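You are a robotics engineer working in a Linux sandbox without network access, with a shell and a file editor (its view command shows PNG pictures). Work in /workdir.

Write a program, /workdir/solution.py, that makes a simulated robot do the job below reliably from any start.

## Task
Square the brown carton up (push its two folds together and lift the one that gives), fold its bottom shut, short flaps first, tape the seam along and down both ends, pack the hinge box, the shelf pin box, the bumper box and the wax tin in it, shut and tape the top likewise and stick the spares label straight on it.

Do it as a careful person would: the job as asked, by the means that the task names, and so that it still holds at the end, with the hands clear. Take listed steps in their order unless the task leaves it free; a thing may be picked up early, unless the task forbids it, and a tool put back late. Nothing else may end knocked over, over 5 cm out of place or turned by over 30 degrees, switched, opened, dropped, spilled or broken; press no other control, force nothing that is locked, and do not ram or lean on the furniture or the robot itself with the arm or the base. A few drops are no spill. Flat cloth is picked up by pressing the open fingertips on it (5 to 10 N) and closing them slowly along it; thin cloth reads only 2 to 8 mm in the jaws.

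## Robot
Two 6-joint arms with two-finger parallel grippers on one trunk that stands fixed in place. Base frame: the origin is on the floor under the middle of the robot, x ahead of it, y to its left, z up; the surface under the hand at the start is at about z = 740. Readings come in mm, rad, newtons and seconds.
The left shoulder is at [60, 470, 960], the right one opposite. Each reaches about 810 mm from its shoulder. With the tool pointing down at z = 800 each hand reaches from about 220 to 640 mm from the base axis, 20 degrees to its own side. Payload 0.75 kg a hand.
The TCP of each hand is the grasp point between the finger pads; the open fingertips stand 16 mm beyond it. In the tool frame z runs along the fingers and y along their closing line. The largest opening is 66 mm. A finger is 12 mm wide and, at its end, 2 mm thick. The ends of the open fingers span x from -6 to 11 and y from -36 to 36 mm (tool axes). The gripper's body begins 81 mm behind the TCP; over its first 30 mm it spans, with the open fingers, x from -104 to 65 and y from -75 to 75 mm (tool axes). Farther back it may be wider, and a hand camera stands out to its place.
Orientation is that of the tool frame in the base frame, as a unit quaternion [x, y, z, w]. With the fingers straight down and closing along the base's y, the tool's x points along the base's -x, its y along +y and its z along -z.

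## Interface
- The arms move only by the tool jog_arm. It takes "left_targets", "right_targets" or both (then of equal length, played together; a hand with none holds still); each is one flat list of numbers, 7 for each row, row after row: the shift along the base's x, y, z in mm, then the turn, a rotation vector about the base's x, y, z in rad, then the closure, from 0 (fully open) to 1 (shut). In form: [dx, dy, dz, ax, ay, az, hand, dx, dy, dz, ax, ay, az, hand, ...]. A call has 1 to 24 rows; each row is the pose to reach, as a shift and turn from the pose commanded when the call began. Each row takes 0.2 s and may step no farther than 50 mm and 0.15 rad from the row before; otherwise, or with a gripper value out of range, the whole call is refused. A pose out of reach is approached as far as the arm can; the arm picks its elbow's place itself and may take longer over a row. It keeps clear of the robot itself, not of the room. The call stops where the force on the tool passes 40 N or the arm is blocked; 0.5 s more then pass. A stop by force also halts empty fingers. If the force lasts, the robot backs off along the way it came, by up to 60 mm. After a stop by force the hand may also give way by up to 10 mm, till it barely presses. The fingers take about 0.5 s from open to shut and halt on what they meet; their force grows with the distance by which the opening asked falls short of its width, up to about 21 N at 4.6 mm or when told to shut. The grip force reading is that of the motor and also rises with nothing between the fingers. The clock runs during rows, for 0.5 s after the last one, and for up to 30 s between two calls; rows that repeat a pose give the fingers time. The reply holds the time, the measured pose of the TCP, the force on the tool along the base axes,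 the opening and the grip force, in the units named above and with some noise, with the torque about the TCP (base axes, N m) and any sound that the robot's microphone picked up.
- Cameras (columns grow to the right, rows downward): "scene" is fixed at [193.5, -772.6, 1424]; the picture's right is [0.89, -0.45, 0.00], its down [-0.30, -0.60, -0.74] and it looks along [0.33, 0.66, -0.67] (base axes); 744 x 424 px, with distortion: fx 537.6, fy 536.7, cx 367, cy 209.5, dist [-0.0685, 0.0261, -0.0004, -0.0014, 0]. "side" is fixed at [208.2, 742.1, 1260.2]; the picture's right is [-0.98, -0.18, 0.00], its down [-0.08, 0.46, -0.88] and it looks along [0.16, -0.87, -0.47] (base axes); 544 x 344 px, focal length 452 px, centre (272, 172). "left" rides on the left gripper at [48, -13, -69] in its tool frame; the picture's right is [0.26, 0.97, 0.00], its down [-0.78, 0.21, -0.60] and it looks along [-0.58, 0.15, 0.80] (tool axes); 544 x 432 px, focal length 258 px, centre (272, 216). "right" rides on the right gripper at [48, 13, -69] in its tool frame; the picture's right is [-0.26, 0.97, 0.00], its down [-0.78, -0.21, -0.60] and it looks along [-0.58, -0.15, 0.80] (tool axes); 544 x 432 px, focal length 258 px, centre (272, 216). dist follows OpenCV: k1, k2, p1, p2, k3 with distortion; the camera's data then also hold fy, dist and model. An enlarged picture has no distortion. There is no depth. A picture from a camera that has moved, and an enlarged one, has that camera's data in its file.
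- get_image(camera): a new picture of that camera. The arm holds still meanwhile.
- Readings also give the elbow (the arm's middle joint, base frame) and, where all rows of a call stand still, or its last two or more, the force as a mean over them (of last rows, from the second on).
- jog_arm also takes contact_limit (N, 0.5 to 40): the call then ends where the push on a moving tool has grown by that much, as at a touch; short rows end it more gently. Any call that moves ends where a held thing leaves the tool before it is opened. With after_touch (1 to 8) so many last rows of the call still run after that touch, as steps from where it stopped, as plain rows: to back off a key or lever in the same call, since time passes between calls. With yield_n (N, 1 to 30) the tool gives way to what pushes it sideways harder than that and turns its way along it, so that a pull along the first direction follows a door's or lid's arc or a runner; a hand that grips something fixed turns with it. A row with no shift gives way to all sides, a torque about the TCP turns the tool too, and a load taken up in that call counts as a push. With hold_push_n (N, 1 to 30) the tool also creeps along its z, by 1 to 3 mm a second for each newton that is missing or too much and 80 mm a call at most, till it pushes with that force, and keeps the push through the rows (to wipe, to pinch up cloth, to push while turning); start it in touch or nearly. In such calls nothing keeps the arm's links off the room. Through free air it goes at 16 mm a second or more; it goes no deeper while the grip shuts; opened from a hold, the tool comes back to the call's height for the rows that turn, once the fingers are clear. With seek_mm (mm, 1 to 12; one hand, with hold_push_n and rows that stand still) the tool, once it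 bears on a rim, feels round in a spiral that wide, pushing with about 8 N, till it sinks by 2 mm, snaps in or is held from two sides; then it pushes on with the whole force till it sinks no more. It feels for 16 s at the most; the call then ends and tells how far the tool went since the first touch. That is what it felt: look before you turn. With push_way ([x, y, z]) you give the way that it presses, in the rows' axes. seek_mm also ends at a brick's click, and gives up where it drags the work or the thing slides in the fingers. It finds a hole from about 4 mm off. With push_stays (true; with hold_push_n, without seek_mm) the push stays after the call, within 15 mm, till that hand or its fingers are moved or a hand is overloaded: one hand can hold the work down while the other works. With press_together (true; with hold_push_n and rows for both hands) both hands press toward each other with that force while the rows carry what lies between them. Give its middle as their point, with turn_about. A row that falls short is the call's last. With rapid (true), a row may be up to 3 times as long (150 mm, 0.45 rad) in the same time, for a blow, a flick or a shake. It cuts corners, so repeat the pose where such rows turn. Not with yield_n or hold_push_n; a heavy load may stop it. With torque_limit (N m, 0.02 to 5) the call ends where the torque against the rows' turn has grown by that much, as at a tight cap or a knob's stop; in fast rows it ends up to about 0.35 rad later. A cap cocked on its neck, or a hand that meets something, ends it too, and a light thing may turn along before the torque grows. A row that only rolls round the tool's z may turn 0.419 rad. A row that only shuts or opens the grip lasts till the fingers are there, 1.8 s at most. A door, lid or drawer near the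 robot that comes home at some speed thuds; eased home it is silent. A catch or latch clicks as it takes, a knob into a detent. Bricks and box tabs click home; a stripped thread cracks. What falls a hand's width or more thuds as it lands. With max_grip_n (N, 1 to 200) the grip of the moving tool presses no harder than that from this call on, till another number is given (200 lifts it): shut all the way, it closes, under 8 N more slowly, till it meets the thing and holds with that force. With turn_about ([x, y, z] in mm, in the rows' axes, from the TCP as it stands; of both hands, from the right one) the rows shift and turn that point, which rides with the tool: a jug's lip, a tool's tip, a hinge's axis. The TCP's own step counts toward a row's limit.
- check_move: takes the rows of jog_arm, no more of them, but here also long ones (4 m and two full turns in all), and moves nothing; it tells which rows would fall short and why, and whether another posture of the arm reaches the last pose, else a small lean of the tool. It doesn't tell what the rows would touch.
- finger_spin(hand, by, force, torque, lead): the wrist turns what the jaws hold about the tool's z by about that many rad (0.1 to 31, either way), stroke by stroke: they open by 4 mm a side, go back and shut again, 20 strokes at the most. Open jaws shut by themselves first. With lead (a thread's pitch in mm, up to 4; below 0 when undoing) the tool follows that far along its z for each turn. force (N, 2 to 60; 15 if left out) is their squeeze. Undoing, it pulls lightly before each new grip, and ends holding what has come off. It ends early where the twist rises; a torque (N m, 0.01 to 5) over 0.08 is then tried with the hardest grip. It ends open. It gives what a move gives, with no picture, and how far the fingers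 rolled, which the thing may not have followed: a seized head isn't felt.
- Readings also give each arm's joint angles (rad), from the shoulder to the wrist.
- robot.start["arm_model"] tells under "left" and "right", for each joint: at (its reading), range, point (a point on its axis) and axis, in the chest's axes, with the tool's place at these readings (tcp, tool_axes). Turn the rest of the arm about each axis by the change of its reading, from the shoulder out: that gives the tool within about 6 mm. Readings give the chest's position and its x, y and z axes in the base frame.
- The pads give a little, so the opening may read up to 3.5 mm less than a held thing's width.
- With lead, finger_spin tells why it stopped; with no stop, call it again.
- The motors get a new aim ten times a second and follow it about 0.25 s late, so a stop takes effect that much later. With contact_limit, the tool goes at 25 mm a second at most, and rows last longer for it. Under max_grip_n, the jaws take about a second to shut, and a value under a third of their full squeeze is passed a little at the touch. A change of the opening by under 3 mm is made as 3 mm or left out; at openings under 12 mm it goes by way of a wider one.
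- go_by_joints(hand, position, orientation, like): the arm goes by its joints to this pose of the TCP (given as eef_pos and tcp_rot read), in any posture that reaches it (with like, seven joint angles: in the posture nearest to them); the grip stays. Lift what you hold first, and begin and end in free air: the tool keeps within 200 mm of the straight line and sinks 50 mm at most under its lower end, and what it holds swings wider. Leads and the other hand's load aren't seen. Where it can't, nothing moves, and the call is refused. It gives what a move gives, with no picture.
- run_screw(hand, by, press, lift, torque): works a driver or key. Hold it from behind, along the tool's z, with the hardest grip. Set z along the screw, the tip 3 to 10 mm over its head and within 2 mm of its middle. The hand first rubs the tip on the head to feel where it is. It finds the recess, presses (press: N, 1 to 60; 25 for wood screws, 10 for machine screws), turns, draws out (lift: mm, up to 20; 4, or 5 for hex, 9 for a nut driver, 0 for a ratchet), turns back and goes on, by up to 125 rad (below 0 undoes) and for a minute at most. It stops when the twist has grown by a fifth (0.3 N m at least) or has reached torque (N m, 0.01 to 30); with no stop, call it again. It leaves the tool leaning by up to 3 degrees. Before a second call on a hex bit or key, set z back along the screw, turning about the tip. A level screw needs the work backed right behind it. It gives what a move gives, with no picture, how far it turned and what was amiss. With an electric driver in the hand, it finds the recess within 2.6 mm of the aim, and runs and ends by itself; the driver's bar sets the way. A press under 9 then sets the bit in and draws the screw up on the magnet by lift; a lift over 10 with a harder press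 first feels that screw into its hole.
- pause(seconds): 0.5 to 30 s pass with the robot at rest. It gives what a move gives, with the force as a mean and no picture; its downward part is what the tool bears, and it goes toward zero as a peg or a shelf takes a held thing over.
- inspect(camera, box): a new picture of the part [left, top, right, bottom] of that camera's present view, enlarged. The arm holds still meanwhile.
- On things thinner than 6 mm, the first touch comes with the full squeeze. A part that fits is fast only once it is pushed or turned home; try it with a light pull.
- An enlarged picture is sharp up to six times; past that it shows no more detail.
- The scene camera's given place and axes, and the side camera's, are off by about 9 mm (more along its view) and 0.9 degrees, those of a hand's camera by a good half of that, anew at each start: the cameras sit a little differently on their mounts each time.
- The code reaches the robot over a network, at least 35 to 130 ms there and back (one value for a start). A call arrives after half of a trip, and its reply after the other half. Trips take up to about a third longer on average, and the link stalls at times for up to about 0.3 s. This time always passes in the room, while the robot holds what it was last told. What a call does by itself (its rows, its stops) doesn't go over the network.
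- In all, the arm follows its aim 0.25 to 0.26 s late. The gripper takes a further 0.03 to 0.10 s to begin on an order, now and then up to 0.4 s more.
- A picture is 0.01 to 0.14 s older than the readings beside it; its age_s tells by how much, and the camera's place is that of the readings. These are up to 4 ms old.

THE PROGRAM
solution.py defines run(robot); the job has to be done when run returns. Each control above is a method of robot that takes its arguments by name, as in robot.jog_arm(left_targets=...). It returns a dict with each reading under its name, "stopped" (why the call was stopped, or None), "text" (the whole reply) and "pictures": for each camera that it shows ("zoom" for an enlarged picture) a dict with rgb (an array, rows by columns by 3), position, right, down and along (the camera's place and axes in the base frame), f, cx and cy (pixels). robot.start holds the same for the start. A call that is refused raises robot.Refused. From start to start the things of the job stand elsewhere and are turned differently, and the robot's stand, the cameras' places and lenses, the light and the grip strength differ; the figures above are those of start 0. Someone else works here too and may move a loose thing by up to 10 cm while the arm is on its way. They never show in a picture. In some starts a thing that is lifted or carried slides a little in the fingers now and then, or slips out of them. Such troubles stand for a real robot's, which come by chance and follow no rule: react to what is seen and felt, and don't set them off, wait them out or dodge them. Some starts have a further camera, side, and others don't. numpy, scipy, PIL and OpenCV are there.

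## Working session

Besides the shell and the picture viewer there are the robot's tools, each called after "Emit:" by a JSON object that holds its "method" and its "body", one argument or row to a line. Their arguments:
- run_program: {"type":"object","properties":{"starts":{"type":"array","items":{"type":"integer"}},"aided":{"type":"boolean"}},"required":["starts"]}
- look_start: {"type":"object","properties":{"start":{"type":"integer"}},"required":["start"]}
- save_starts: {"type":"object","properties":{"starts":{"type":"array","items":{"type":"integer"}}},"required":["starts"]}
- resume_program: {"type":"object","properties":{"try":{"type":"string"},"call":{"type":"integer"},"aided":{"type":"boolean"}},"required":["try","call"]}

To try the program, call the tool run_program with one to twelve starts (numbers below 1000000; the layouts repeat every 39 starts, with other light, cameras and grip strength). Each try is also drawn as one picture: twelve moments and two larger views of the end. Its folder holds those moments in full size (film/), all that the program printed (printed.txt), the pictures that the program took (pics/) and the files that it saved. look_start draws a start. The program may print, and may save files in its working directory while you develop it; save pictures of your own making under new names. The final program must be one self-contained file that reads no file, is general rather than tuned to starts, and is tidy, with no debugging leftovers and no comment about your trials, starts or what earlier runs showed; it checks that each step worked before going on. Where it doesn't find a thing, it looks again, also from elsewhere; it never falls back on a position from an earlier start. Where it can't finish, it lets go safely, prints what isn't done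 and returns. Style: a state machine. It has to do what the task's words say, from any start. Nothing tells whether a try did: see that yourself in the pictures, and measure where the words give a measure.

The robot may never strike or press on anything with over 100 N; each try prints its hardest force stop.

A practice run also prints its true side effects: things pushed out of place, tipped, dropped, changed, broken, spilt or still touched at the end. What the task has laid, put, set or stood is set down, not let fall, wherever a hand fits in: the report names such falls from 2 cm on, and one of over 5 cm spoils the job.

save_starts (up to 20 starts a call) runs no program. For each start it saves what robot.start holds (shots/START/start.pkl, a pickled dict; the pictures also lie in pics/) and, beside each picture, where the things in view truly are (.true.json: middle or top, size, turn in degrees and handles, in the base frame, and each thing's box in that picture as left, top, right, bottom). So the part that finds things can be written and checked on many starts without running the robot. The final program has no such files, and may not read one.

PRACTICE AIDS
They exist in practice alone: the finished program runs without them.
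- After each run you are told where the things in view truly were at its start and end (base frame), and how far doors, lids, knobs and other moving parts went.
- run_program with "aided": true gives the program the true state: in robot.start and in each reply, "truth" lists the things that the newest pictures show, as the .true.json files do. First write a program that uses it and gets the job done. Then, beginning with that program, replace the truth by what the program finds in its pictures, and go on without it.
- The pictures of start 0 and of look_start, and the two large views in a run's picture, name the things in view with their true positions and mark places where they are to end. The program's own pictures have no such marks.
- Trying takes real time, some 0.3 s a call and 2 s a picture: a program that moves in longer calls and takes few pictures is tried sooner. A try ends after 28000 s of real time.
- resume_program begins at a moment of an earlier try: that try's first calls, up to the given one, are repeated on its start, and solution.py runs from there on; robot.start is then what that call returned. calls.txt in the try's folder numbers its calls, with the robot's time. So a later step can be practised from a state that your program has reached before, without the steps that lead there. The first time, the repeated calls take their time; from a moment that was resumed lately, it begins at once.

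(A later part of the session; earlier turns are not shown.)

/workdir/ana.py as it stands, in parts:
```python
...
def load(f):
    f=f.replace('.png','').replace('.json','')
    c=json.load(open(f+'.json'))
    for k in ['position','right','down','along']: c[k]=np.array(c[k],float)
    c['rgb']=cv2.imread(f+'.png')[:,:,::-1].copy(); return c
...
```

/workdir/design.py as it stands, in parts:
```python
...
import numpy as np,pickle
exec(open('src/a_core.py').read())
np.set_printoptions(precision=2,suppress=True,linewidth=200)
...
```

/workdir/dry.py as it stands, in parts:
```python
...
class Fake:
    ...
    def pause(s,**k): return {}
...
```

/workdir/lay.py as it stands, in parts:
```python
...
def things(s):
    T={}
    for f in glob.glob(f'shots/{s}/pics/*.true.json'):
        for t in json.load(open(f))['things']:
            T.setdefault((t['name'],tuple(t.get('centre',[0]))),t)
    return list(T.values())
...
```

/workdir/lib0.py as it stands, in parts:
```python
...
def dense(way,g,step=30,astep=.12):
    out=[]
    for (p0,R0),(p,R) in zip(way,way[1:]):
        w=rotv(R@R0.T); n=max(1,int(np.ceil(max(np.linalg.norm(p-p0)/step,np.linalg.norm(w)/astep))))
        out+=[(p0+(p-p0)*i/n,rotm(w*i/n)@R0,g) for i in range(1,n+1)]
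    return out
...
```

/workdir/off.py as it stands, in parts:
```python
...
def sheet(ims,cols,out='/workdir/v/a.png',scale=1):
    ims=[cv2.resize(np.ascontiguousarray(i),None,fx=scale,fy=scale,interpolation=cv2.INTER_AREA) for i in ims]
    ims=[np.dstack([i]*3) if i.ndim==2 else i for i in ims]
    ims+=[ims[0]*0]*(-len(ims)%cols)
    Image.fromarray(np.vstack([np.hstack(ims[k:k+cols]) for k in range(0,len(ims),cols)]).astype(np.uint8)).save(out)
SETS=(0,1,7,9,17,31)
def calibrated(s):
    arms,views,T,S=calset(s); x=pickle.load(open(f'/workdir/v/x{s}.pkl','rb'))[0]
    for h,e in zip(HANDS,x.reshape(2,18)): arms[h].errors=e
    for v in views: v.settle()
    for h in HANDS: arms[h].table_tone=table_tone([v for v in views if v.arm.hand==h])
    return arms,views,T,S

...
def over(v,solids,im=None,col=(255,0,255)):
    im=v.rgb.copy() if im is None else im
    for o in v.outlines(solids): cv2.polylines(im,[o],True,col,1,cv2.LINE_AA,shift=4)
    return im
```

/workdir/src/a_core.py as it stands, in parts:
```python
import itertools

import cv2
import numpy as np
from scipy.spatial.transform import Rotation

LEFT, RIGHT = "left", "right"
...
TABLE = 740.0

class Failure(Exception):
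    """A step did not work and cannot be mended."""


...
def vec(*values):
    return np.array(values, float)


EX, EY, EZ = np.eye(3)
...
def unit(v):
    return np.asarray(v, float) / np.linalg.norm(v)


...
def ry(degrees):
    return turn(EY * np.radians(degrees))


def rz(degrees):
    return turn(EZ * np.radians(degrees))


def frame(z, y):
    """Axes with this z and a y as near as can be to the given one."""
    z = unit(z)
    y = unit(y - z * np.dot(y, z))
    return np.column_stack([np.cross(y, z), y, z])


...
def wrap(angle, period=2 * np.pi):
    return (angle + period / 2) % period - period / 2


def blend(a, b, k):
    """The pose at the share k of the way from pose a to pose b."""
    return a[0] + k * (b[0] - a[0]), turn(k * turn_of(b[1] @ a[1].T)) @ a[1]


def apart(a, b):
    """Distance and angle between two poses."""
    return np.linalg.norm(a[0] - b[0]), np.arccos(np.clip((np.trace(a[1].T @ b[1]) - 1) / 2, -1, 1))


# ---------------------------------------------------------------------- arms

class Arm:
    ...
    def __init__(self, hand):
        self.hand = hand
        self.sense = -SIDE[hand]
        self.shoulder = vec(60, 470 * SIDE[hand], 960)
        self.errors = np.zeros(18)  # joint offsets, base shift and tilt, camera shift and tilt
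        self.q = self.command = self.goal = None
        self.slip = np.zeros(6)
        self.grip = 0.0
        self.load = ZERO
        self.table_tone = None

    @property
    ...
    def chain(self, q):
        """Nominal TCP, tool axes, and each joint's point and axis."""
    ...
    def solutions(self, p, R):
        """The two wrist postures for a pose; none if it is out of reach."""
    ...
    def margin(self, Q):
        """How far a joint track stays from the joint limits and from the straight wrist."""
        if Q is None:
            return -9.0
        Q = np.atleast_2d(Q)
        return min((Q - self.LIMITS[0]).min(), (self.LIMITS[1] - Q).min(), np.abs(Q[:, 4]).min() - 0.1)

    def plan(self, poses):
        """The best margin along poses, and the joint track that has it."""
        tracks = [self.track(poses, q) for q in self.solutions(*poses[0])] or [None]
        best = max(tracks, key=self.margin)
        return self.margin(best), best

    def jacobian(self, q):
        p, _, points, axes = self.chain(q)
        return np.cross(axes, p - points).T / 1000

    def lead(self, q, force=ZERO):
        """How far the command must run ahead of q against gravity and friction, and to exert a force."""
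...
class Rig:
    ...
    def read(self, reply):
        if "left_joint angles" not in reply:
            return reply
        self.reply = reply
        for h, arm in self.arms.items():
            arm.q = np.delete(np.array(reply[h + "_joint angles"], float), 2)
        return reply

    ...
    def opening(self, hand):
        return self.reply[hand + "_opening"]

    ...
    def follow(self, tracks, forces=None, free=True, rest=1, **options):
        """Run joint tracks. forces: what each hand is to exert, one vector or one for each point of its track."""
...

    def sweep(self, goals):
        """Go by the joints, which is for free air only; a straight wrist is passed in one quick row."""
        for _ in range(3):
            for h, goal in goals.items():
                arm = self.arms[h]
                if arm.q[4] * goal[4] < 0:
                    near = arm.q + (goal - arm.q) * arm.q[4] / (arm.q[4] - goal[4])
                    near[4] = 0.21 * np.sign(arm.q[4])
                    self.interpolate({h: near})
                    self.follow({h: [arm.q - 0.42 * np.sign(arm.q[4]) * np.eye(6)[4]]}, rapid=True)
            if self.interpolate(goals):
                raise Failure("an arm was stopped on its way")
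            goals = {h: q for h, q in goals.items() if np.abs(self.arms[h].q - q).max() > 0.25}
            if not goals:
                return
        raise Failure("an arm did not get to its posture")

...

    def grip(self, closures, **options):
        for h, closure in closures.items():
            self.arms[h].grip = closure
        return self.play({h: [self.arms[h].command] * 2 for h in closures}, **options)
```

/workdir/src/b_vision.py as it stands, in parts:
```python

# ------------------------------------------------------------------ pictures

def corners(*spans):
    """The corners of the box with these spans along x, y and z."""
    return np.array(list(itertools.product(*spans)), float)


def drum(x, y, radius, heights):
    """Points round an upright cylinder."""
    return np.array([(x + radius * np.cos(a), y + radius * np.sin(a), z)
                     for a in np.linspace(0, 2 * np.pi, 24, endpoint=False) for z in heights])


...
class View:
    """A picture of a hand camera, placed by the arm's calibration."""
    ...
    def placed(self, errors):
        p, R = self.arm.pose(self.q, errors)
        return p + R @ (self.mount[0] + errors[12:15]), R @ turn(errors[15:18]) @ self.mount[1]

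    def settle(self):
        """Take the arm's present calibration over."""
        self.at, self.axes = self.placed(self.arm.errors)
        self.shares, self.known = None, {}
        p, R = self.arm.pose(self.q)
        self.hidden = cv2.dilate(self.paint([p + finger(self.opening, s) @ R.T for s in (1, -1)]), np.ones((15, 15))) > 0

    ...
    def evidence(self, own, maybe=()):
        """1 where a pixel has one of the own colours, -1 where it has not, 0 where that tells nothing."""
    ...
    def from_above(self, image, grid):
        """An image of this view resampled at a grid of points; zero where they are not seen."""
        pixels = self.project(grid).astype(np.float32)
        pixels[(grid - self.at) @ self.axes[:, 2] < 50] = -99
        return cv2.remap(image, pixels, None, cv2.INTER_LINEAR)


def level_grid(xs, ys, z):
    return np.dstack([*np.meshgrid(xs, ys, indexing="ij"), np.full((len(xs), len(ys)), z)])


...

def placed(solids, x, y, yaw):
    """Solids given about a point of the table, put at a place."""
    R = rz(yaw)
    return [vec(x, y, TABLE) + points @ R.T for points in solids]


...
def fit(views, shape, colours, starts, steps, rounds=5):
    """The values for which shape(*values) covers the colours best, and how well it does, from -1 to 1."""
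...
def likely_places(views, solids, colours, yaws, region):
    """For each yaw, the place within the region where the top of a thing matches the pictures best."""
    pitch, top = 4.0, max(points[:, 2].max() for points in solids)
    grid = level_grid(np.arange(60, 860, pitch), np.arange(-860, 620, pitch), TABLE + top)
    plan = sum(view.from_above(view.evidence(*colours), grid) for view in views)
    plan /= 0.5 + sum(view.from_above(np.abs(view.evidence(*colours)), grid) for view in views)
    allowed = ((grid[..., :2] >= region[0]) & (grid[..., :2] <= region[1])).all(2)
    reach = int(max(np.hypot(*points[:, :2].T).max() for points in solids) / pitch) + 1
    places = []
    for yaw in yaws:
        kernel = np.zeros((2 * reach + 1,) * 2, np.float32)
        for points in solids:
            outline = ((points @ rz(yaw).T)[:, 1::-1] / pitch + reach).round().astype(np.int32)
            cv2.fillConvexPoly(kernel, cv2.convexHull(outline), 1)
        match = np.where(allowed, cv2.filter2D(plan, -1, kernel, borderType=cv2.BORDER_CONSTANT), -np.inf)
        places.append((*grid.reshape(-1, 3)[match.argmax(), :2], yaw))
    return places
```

```bash
cd /workdir && python3 - <<'E'
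s=open('src/b_vision.py').read()
s=s.replace('''    allowed = ((grid[..., :2] >= region[0]) & (grid[..., :2] <= region[1])).all(2)
''','''    allowed = region(grid[..., :2])
''')
s=s.replace('''def placed(solids, x, y, yaw):
    """Solids given about a point of the table, put at a place."""
    R = rz(yaw)
    return [vec(x, y, TABLE) + points @ R.T for points in solids]
''','''def placed(solids, x, y, yaw, z=TABLE):
    """Solids given about their foot, put at a place."""
    R = rz(yaw)
    return [vec(x, y, z) + points @ R.T for points in solids]
''')
s=s.replace("from scipy.spatial.transform import Rotation\n","")
open('src/b_vision.py','w').write(s)
s=open('src/a_core.py').read()
s=s.replace("import itertools\n","import itertools\nfrom collections import Counter, namedtuple\n")
open('src/a_core.py','w').write(s)
E
cat > src/c_world.py <<'E'


# --------------------------------------------------------------------- world

class Box(namedtuple("Box", "centre axes half")):
    SIGNS = corners((-1, 1), (-1, 1), (-1, 1))

    @classmethod
    def spanning(cls, *spans):
        low, high = np.array(spans, float).T
        return cls((low + high) / 2, np.eye(3), (high - low) / 2)

    def moved(self, p, R):
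        return Box(p + R @ self.centre, R @ self.axes, self.half)

    def points(self, pitch=None):
        """The corners, or points all over the faces."""
        signs = self.SIGNS
        if pitch:
            signs = corners(*[np.linspace(-1, 1, 2 + int(2 * h / pitch)) for h in self.half])
            signs = signs[np.abs(signs).max(1) == 1]
        return self.centre + (signs * self.half) @ self.axes.T


def distances(points, boxes):
    """How far each point is from the nearest box; below zero inside one."""
    nearest = np.full(points.shape[:-1], 999.0)
    for box in boxes:
        out = np.abs((points - box.centre) @ box.axes) - box.half
        nearest = np.minimum(nearest, np.linalg.norm(np.maximum(out, 0), axis=-1) + np.minimum(out.max(-1), 0))
    return nearest


TRUNK = Box.spanning((-200, 184), (-560, 560), (0, 833))
TOP = Box.spanning((100, 1000), (-1200, 600), (0, TABLE))
HAND_BODY = np.vstack([Box.spanning(*spans).points(22) for spans in (
    ((-35, 35), (-75, 75), (-97, -72)), ((38, 64), (-34, 34), (-94, -68)),
    ((-115, -40), (-21, 21), (-132, -88)), ((-38, 38), (-38, 38), (-180, -97)))])


def hand_points(opening):
    """Points on the hand, in the tool frame."""
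    fingers = [(x, side * (opening / 2 + y), z) for side in (1, -1) for z in np.linspace(16, -60, 7)
               for x in (-3 - 0.36 * (16 - z), 10 + 0.16 * (16 - z)) for y in (0, 3 + 0.36 * (16 - z))]
    return np.vstack([fingers, HAND_BODY])


class Table:
    """The outline of the table top."""

    def __init__(self, views):
        grid = level_grid(np.arange(188, 900, 4.0), np.arange(-900, 620, 4.0), TABLE)
        votes = sum(view.from_above(np.maximum(view.evidence(("table",)), 0), grid) for view in views)
        mask = cv2.morphologyEx((votes > 0.9).astype(np.uint8), cv2.MORPH_OPEN, np.ones((5, 5)))
        _, labels, stats, _ = cv2.connectedComponentsWithStats(mask)
        cells = grid[(mask > 0) & (stats[labels, cv2.CC_STAT_AREA] > 400)]
        if len(cells) < 3000:
            raise Failure("the table was not found")
        self.outline = cv2.convexHull(cells[:, :2].astype(np.float32))[:, 0].astype(float)
        self.front = np.arange(188, 400.0)[np.argmax(self.inside(corners(np.arange(188, 400), (-150,))) > 0)]

    def inside(self, points):
        """How far points lie inside the outline."""
        sides = np.roll(self.outline, -1, 0) - self.outline
        normals = sides[:, ::-1] * (-1, 1) / np.linalg.norm(sides, axis=1, keepdims=True)
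        return (points[..., :2] @ normals.T - (self.outline * normals).sum(1)).min(-1)


class Thing:
    """A rigid thing that stands on the table: what shows of it in which colours, and the room it takes."""

    def __init__(self, name, solids, colours, bulk, yaws, area):
        self.name, self.solids, self.colours, self.bulk, self.yaws = name, solids, colours, bulk, yaws
        self.area = np.array(area, float).T
        self.place, self.foot = None, TABLE

    def pose(self, place=None):
        x, y, yaw = self.place if place is None else place
        return vec(x, y, self.foot), rz(yaw)

    def boxes(self, place=None):
        return [box.moved(*self.pose(place)) for box in self.bulk]

    def shape(self, x, y, yaw):
        return placed(self.solids, x, y, yaw, self.foot)

    def refit(self, views, starts=None):
        """Take the place over that these views show near the known one, if they show the thing well."""
        place, quality = fit(views, self.shape, self.colours, starts or [self.place], (5, 5, 6 * (len(self.yaws) > 1)))
        if quality > 0.45:
            self.place = place
        return quality > 0.45

    def search(self, views, table):
        def region(points):
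            return (table.inside(points) > 0) & ((points >= self.area[0]) & (points <= self.area[1])).all(-1)

        self.foot = TABLE
        return self.refit(views, likely_places(views, self.solids, self.colours, self.yaws, region))


class Good(Thing):
    """One of the things to pack; its long side is its x."""

    def __init__(self, name, colour, length, width, height, is_round=False):
        self.size, self.is_round = vec(length, width, height), is_round
        box = Box(EZ * height / 2, np.eye(3), self.size / 2 - vec(2, 2, 0) * is_round)
        solid = drum(0, 0, width / 2, (0, height)) if is_round else box.points()
        super().__init__(name, [solid], ((colour,), ("white",)), [box], [0] if is_round else range(0, 180, 15),
                         ((180, 720), (-330, 600)))


class Carton:
    """The carton as four walls and eight flaps.

    Its frame lies in the middle of the walls, y along the long ones and z toward the end that is worked on.
    Lying, that end faces the robot. Flap angles run from 0, in line with the wall, to 90, shut."""

    HALF = vec(87, 122, 50.5)  # to the middle of the board
    BOARD, FLAP, SHORT_HINGE = 3.5, 85.0, 46.0
    COLOURS = (("card",), ("dark", "tape"))
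    FLAT = Thing("flat carton", [np.vstack([corners((-135, 135), (204,), (0, 7)),
                                            corners((-135, 135), (35, -204), (3, 13.5))])],
                 (("card",), ("dark",)), [Box.spanning((-137, 137), (-206, 206), (0, 14))], range(-54, 55, 6),
                 ((260, 660), (-520, 60)))

    def __init__(self):
        self.place = None
        self.lying, self.floored = True, False  # floored: the other end is shut
        self.shear = 90.0  # the angle between the walls
        self.short, self.long = np.zeros(2), np.zeros(2)  # left and right; far and near

    def pose(self, place=None, shear=None):
        x, y, yaw = self.place if place is None else place
        if self.lying:
            return vec(x, y, TABLE + 2 + 87 * np.sin(np.radians(shear or self.shear))), rz(yaw) @ ry(-90)
        return vec(x, y, TABLE + (52.5 if self.floored else 136)), rz(yaw)

    def boxes(self, place=None, shear=None, short=None, long=None):
        across = rz((shear or self.shear) - 90)[:, 0]
        upper = [*(self.long if long is None else long), *(self.short if short is None else short)]
        walls = [(s * 87 * across, s * EY, 122, 50.5) for s in (1, -1)]
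        walls += [(s * 122 * EY, -s * across, 87, self.SHORT_HINGE) for s in (1, -1)]
        boxes = []
        for (middle, along, reach, hinge), angle in zip(walls, np.radians(upper)):
            out = np.cross(along, EZ)
            boxes.append(Box(middle, np.column_stack([along, EZ, out]), vec(reach + 1, 50.5, 1.75)))
            for end, bend in ((1, angle), (-1, np.pi / 2 * self.floored)):
                way = end * np.cos(bend) * EZ - np.sin(bend) * out
                boxes.append(Box(middle + end * hinge * EZ + way * self.FLAP / 2,
                                 np.column_stack([along, way, np.cross(along, way)]), vec(reach - 2, self.FLAP / 2, 1.75)))
        pose = self.pose(place, shear)
        return [box.moved(*pose) for box in boxes]


def level(arms, points, things):
    """Turn and shift both calibrations so that points seen on the tops of things get their known heights."""
    middle, rows, misses = vec(420, -100, TABLE), [], []
    for thing in things:
        p, R = thing.pose()
        local, solid = (points - p) @ R, thing.solids[0]
        top = np.interp(local[:, 1], (35, 204), (13.5, 7)) if thing is Carton.FLAT else solid[:, 2].max()
        miss = top - local[:, 2]
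        on = (np.abs(local[:, :2]) < solid[:, :2].max(0) - 6).all(1) & (np.abs(miss) < 8)
        for side in (local[:, 1] > 0, local[:, 1] <= 0):
            if (on & side).sum() >= 10:
                x, y = points[on & side, :2].mean(0) - middle[:2]
                rows.append((1, y, -x))
                misses.append(np.median(miss[on & side]))
    priors = np.diag([1 / 4, 1 / 0.006, 1 / 0.006])
    lift, *tilt = np.linalg.lstsq(np.vstack([*rows, priors]), [*misses, 0, 0, 0], rcond=None)[0]
    for arm in arms:
        arm.errors[6:9] += lift * EZ + np.cross([*tilt, 0], arm.shoulder - middle)
        arm.errors[9:11] += tilt
E
cat > t2.py <<'E'
from off import *
from lay import things
print(Counter(t['now'] for s in range(39) for t in things(s) if t['name'].endswith('left wall')))
ims=[]
for s in SETS:
    arms,views,T,S=calibrated(s); t=time.time(); tb=Table(views); vs=[views[k] for k in (0,9,10,19)]
    G=[Good('hinge box','blue',100,52,40),Good('wax tin','yellow',54,54,34,True),Good('shelf pin box','red',70,45,30),Good('bumper box','green',75,48,25)]
    fe=Thing('label feeder',[corners((-59,59),(-60,60),(0,73))],(('dark',),('white',)),[],range(-45,45,6),((440,760),(-160,320)))
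    la=Thing('spares label',[corners((-57,57),(-38,38),(75,))],(('white',),()),[],range(2),((0,0),(0,0)))
    F=Carton.FLAT
    ok=[g.search(vs,tb) for g in G+[fe,F]]; x=fe.place; ok.append(la.refit(vs,[(*(fe.pose()[0]-26*rz(x[2]+a)[:,0])[:2],x[2]+a) for a in (0,90,-90)]))
    x,r,X,ang=pickle.load(open(f'v/x{s}.pkl','rb')); X=X[(np.abs(r)<1)&(ang>.3)]
    e0=arms[LEFT].errors.copy(); level(arms.values(),X,G+[la,F]); print(s,ok,tb.front,tb.outline.max(0),(arms[LEFT].errors-e0)[6:11]*[1,1,1,57,57],time.time()-t)
    for v in views: v.settle()
    o=[]
    for g in G+[fe,la]:
        g.refit(vs); c=T.get(g.name); 
        if c: o.append(np.r_[g.place[:2]-c['centre'][:2],wrap(g.place[2]-c['yaw'],90) if len(g.yaws)>1 else 0])
    F.refit(vs); c=T['brown carton']; o.append(np.r_[F.place[:2]-vec(*c['centre'][:2])-85*rz(c['yaw'])[:2,0],F.place[2]-c['yaw']-90]); print('  ',*o)
    for k in (9,10): ims.append(over(views[k],[np.insert(tb.outline,2,740,1)]+[p for g in G+[fe,la,F] for p in g.shape(*g.place)]))
sheet(ims,4,scale=.75)
E
python3 t2.py
```

```text
Counter({2.0: 39})
0 [True, True, True, True, True, True, True] 273.0 [896. 416.] [ 0.6 -0.   0.3  0.   0.2] 3.6928911209106445
   [2.6 1.1 1. ] [4.9 1.9 0. ] [0.3 2.  0.8] [1.2 3.2 0.6] [ 5.1  6.  -3. ] [ 0.8  2.7 -0.4] [3.1 2.7 0.4]
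1 [True, True, True, True, True, True, True] 189.0 [872. 312.] [ 1.   0.4  0.2 -0.1  0.2] 3.6989798545837402
   [ 1.7 -2.4  2. ] [ 3.5 -0.1  0. ] [ 2.6 -0.8  0.5] [ 3.6 -0.1  0. ] [ 4.2  0.4 -3.4] [ 2.7 -1.1 -0.4] [ 0.7 -1.3 -0.4]
7 [True, True, True, True, True, True, True] 269.0 [896. 412.] [-0.8  0.2  1.2 -0.1 -0.2] 3.488842725753784
   [-1.1  1.3  0. ] [2.3 3.1 0. ] [-0.6  1.1 -0.4] [0.  1.2 0.8] [ 2.7  3.2 -2. ] [-0.7  1.4 -0.1] [-2.5 -0.2 -0.4]
9 [True, True, True, True, True, True, True] 225.0 [896. 468.] [ 0.4  0.2 -0.7 -0.   0.1] 3.5648066997528076
   [3.1 1.6 0.1] [5.7 2.8 0. ] [2.2 2.  1.2] [ 3.9  2.8 -0.2] [ 7.2  4.4 -2. ] [ 3.1  2.5 -0.1] [3.5 1.6 0.1]
17 [True, True, True, True, True, True, True] 217.0 [896. 412.] [-0.1  0.7 -0.6 -0.2 -0. ] 3.590456962585449
   [-2.1  1.   0.5] [0.3 1.1 0. ] [-2.8  1.1 -0.1] [-2.8  1.1  0.6] [-2.6  2.9  0.8] [-3.3  0.9 -0.4] [-2.7  1.2  0.1]
31 [True, True, True, True, True, True, True] 217.0 [896. 272.] [ 0.8 -0.   0.4  0.   0.2] 3.479184865951538
   [0.9 0.3 0.4] [0.2 0.7 0. ] [0.  0.5 2.2] [1.8 0.5 1.5] [10.4 -5.  -1.4] [ 2.4 -1.2 -1. ] [ 0.4 -1.4  0.4]
```

View /workdir/v/a.png

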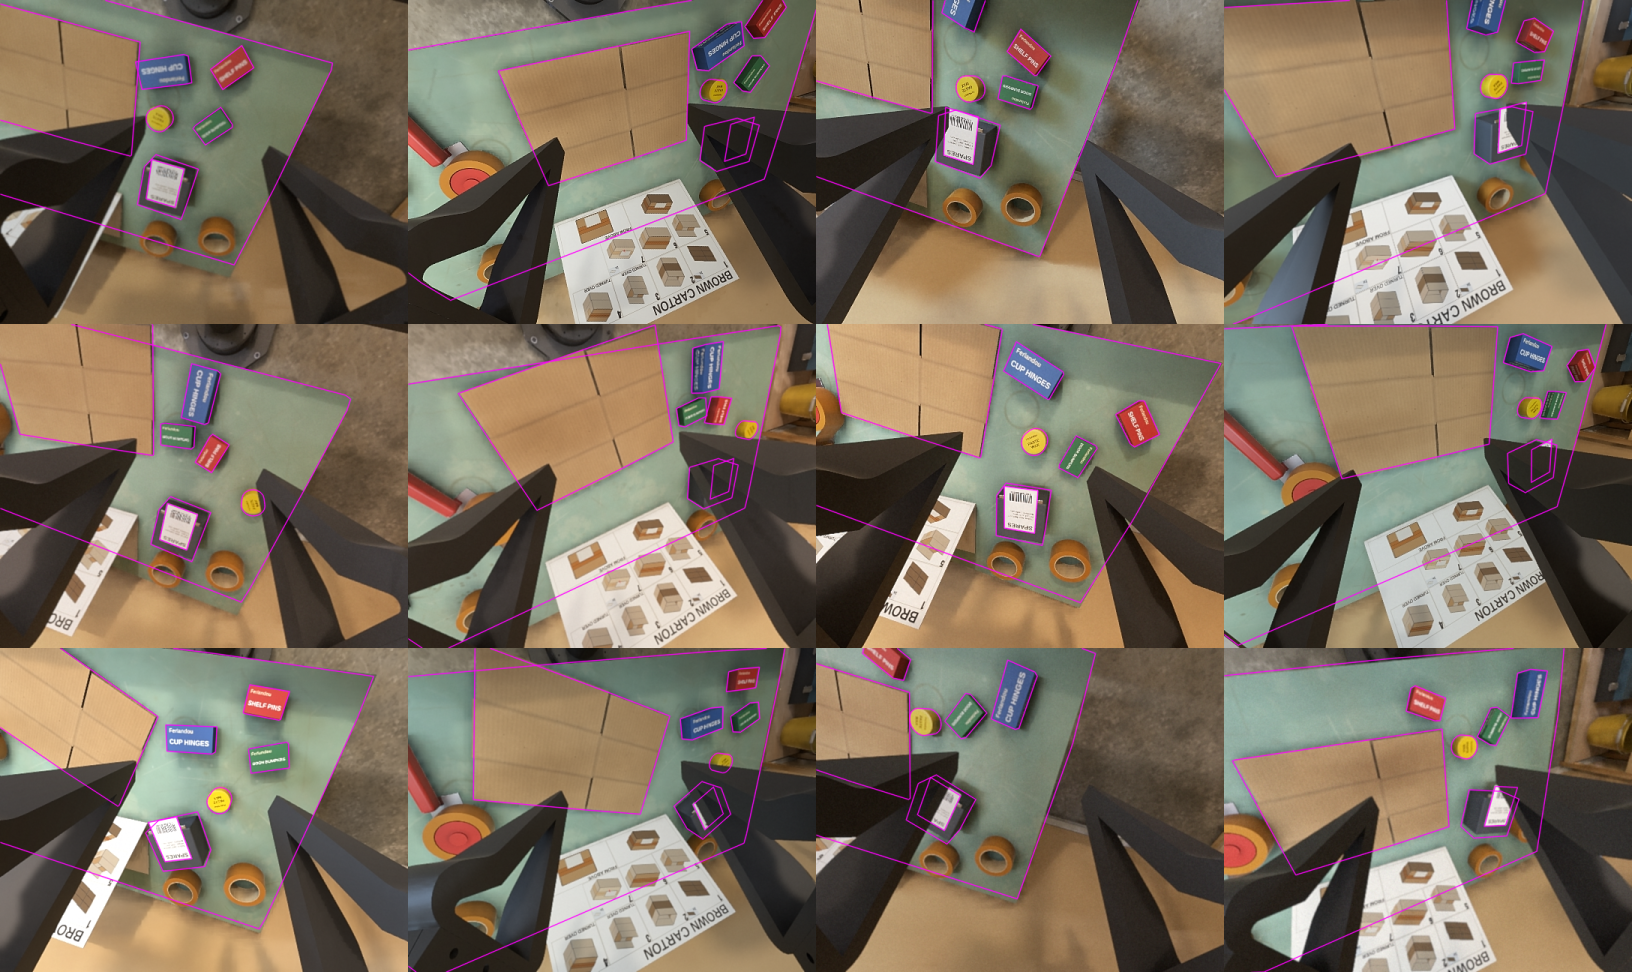

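```bash
cd /workdir && head -12 runs/080_start0/calls.txt | cut -c1-150; tail -3 runs/080_start0/calls.txt | cut -c1-150; tail -8 runs/063_start0/calls.txt | cut -c1-120
python3 - <<'E'
import pickle
L=pickle.load(open('/workdir/runs/067_start0/log.pkl','rb'))
print(L[5]['text'][:1500])
E
```

```text
1 3.0 s jog_arm
2 5.8 s jog_arm
3 5.8 s get_image
4 9.2 s jog_arm
5 9.3 s get_image
6 12.5 s jog_arm
7 12.5 s get_image
8 17.9 s jog_arm
9 20.9 s jog_arm
10 20.9 s get_image
11 25.7 s jog_arm
12 25.8 s get_image
45 87.6 s jog_arm
46 87.7 s get_image
47 88.9 s jog_arm
113 200.0 s get_image
114 205.4 s jog_arm
115 206.3 s jog_arm
116 208.5 s jog_arm
117 209.5 s jog_arm
118 209.5 s get_image
119 209.6 s get_image
120 209.7 s get_image
clock: 218.3
left_eef_pos: [359.3, -53.8, 948.6]
left_tcp_rot: [0.622, 0.625, -0.322, 0.345]
left_wrist_force: [-1.8, 3.4, 22.8]
left_wrist_torque: [-0.22, 0.56, 0.0]
left_opening: 65.5
left_grasp_force: 0.1
left_joint angles: [0.885, 0.496, 0.0, 1.546, 1.204, 0.569, -1.574]
left_elbow: [183.9, 319.1, 1196.0]
right_eef_pos: [380.6, -480.4, 883.2]
right_tcp_rot: [0.244, 0.71, 0.592, 0.294]
right_wrist_force: [1.4, -0.7, -9.9]
right_wrist_torque: [-0.29, -0.19, 0.02]
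right_opening: 21.9
right_grasp_force: 21.1
right_joint angles: [-0.695, 0.45, 0.0, 2.524, 1.644, 1.429, -1.534]
right_elbow: [201.0, -588.1, 1204.3]
right joints allow a turn about the tool's z of: [4.538, -1.396]
chest position: [-0.1, -0.1, 960.0]
chest axes: [[1.0, 0.0, 0.0002], [0.0, 1.0, 0.0], [-0.0002, 0.0, 1.0]]
stops so far: 1, the hardest at 42 N
```

```bash
cd /workdir && python3 - <<'E'
s=open('src/a_core.py').read()
a=s.index('    def sweep(self'); b=s.index('    def grip(self')
s=s[:a]+'''    def sweep(self, routes):
        """Go by the joints through postures, which is for free air only; a straight wrist is passed in one quick row."""
        for _ in range(3):
            for h, arm in ((h, self.arms[h]) for h in routes):
                route = [arm.q, *routes[h]]
                while flips := [i for i in range(1, len(route)) if route[i - 1][4] * route[i][4] < 0]:
                    before, after = route[flips[0] - 1:flips[0] + 1]
                    near = before + (after - before) * before[4] / (before[4] - after[4])
                    near[4] = 0.21 * np.sign(before[4])
                    self.interpolate({h: [*route[1:flips[0]], near]})
                    self.follow({h: [arm.q - 2 * near[4] * np.eye(6)[4]]}, rapid=True)
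                    route = [after, *route[flips[0]:]]
                routes[h] = route[1:]
            self.interpolate(routes)
            routes = {h: route[-1:] for h, route in routes.items() if np.abs(self.arms[h].q - route[-1]).max() > 0.25}
            if not routes:
                return
        raise Failure("an arm did not get to its posture")

    def interpolate(self, routes):
        tracks = {h: self.arms[h].between([self.arms[h].q, *route])[1:] for h, route in routes.items()}
        rows = max(map(len, tracks.values()))
        if self.follow({h: Q[np.minimum(np.arange(rows), len(Q) - 1)] for h, Q in tracks.items()}):
            raise Failure("an arm was stopped on its way")

'''+s[b:]
s=s.replace('''    def jacobian(self, q):
        p, _, points, axes = self.chain(q)
        return np.cross(axes, p - points).T / 1000

''','''    def between(self, postures):
        """A joint track through postures, in steps that fit into a row each."""
        track = [postures[0]]
        for a, b in zip(postures, postures[1:]):
            poses = [self.chain(q)[:2] for q in np.linspace(a, b, 7)]
            rows = max(6 * max(d / 42, angle / 0.135) for d, angle in map(apart, poses, poses[1:]))
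            track += list(np.linspace(a, b, int(max(rows, np.abs(b - a).max() / 0.2)) + 2)[1:])
        return np.array(track)

''')
a=s.index('    def plan(self'); b=s.index('    def between')
s=s[:a]+s[b:]
s=s.replace('''# ---------------------------------------------------------------------- arms''','''def dense(way):
    """A way of poses with more poses in between."""
    poses = way[:1]
    for a, b in zip(way, way[1:]):
        distance, angle = apart(a, b)
        poses += [blend(a, b, k) for k in np.linspace(0, 1, 2 + int(max(distance / 35, angle / 0.25)))[1:]]
    return poses


def shifted(pose, shift):
    return pose[0] + shift, pose[1]


def lean(back, degrees):
    """Tool axes that lean from upright toward a level direction, with the camera underneath."""
    return frame(-EZ - np.tan(np.radians(degrees)) * back, np.cross(back, EZ))


def tip_at(point, R, x=10.0, y=0.0):
    """The pose with these axes that brings a point of the fingertips' plane to a place."""
    return point - R @ vec(x, y, 16), R


# ---------------------------------------------------------------------- arms''')
s=s.replace("        self.table_tone = None\n","        self.carried = np.zeros((0, 3))  # points on what the hand holds\n        self.table_tone = None\n")
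s=s.replace('''class Failure(Exception):
    """A step did not work and cannot be mended."""''','''class Failure(Exception):
    """A step did not work."""''')
open('src/a_core.py','w').write(s)
s=open('src/c_world.py').read()
s=s.replace('''    for box in boxes:
        out =''','''    cloud = points.reshape(-1, 3)
    low, high = cloud.min(0) - 80, cloud.max(0) + 80
    for box in boxes:
        extent = np.abs(box.axes) @ box.half
        if (box.centre + extent < low).any() or (box.centre - extent > high).any():
            continue
        out =''')
s=s.replace("nearest = np.full(points.shape[:-1], 999.0)","nearest = np.full(points.shape[:-1], 80.0)")
s=s.replace('"""How far each point is from the nearest box; below zero inside one."""','"""How far each point is from the nearest box, up to 80 mm; below zero inside one."""')
open('src/c_world.py','w').write(s)
E
cat > src/d_worker.py <<'E'


# ------------------------------------------------------- moving among things

class Worker(Rig):
    """The robot with what it knows of the things around it."""

    PARK = vec(0, -0.1, 1.5, 0, 1.75, 0)

    def __init__(self, robot):
        super().__init__(robot)
        self.things = []

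    def obstacles(self, *without):
        return [TRUNK, *(box for thing in self.things if thing.place is not None and thing not in without
                         for box in thing.boxes())]

    def other_arm(self, hand):
        arm = self.arms[LEFT if hand == RIGHT else RIGHT]
        return [Box.spanning((-115, 65), (-75, 75), (-240, -60)).moved(*arm.pose()),
                Box.spanning((-25, 20), (-50, 50), (-60, 16)).moved(*arm.pose())]

    def clearance(self, hand, Q, boxes, grip=None):
        """How far the hand, its load and the forearm stay from boxes, for each posture of a track."""
        arm = self.arms[hand]
        local = np.vstack([hand_points(66 * (1 - (arm.grip if grip is None else grip))), arm.carried])
        hands, forearms = [], []
        for q in Q:
            p, R = arm.pose(q)
            hands.append(p + local @ R.T)
            forearms.append(np.linspace(*arm.chain(q + arm.errors[:6])[2][2:4], 7))
        return np.minimum(distances(np.array(hands), boxes).min(1), distances(np.array(forearms), boxes).min(1) - 45)

    def rate(self, hand, way, boxes=(), grip=None, start=None):
        """The best joint track along a way, and a mark: 1 is comfortable, 0 is the limit of what can be done."""
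        arm, poses = self.arms[hand], dense(way)
        best = -9.0, None
        for q in arm.solutions(*poses[0]) if start is None else [start]:
            Q = arm.track(poses, q)
            mark = min(arm.margin(Q) / 0.15, 1)
            if mark > 0 and boxes:
                mark = min(mark, self.clearance(hand, Q, boxes, grip).min() / 10)
            mark -= 0.01 * np.abs(q - arm.q).sum()
            if mark > best[0]:
                best = mark, Q
        return best

    def choose(self, hand, options, way_of, boxes=(), grip=None):
        """The first option whose way is comfortable, else the best; with the posture to begin in."""
        best = -0.1, None, None
        for option in options:
            mark, Q = self.rate(hand, way_of(option), boxes, grip)
            if mark > best[0]:
                best = mark, option, Q[0]
            if mark > 0.85:
                break
        if best[2] is None:
            raise Failure(f"the {hand} hand finds no way to do this step")
        return best[1:]

    def raised(self, hand, q, height):
        """A posture above this one, drawn toward the shoulder as far as the reach demands."""
        arm = self.arms[hand]
        p, R = arm.pose(q)
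        for back in (0, 40, 80, 120):
            Q = arm.track(dense([(p, R), (p + height * EZ + back * unit((arm.shoulder - p) * (1, 1, 0)), R)]), q)
            if arm.margin(Q) > 0:
                return Q[-1]
        return q

    def route(self, hand, goal):
        """Postures that lead to a goal clear of everything."""
        arm, boxes = self.arms[hand], [TOP, *self.obstacles(), *self.other_arm(hand)]
        wanted = min(22, self.clearance(hand, [arm.q, goal], boxes).min() - 2)
        best = -np.inf, None
        for up, down, via in ((0, 0, 0), (0, 80, 0), (80, 0, 0), (80, 80, 0), (0, 160, 0), (160, 0, 0), (160, 160, 0),
                              (0, 0, 1), (100, 100, 1), (240, 240, 0), (200, 200, 1)):
            route = [*[self.raised(hand, arm.q, up)] * (up > 0), *[self.PARK] * via,
                     *[self.raised(hand, goal, down)] * (down > 0), goal]
            room = self.clearance(hand, arm.between([arm.q, *route]), boxes).min()
            if room >= wanted:
                return route
            best = max(best, (room, route), key=lambda item: item[0])
        if best[0] < min(0, wanted - 5):
            raise Failure(f"the {hand} arm finds no free way")
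        return best[1]

    def travel(self, goals, grip=None):
        """Bring the arms into postures through free air."""
        for h in goals:
            if grip is not None:
                self.arms[h].grip = grip
        self.sweep({h: self.route(h, q) for h, q in goals.items()})

    def view(self, hand):
        return View(self.arms[hand], self.robot.get_image(camera=hand)["pictures"][hand], self.opening(hand))

    def heard(self, sound):
        return sum(line.count(sound) for line in self.reply["text"].splitlines() if line.startswith("heard"))

    def wait(self, seconds):
        self.read(self.robot.pause(seconds=seconds))
E
python3 - <<'E'
import pickle
L=pickle.load(open('/workdir/runs/067_start0/log.pkl','rb'))
print([l for r in L for l in r['text'].split('\n') if l.startswith('heard')])
E
cat > t2.py <<'E'
from off import *
print(lean(EY,30).round(2)); back=EY; beta=30
z=-(np.cos(np.radians(beta))*EZ+np.sin(np.radians(beta))*back); print(frame(z,np.cross(-EZ,back)).round(2))
E
python3 t2.py
```

```text
['heard: rip', 'heard: rip', 'heard: rip', 'heard: rip', 'heard: rip, rip, rip', 'heard: snap']
[[ 0.   1.  -0. ]
 [ 0.9  0.  -0.5]
 [-0.5  0.  -0.9]]
[[ 0.   1.  -0. ]
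 [ 0.9  0.  -0.5]
 [-0.5  0.  -0.9]]
```

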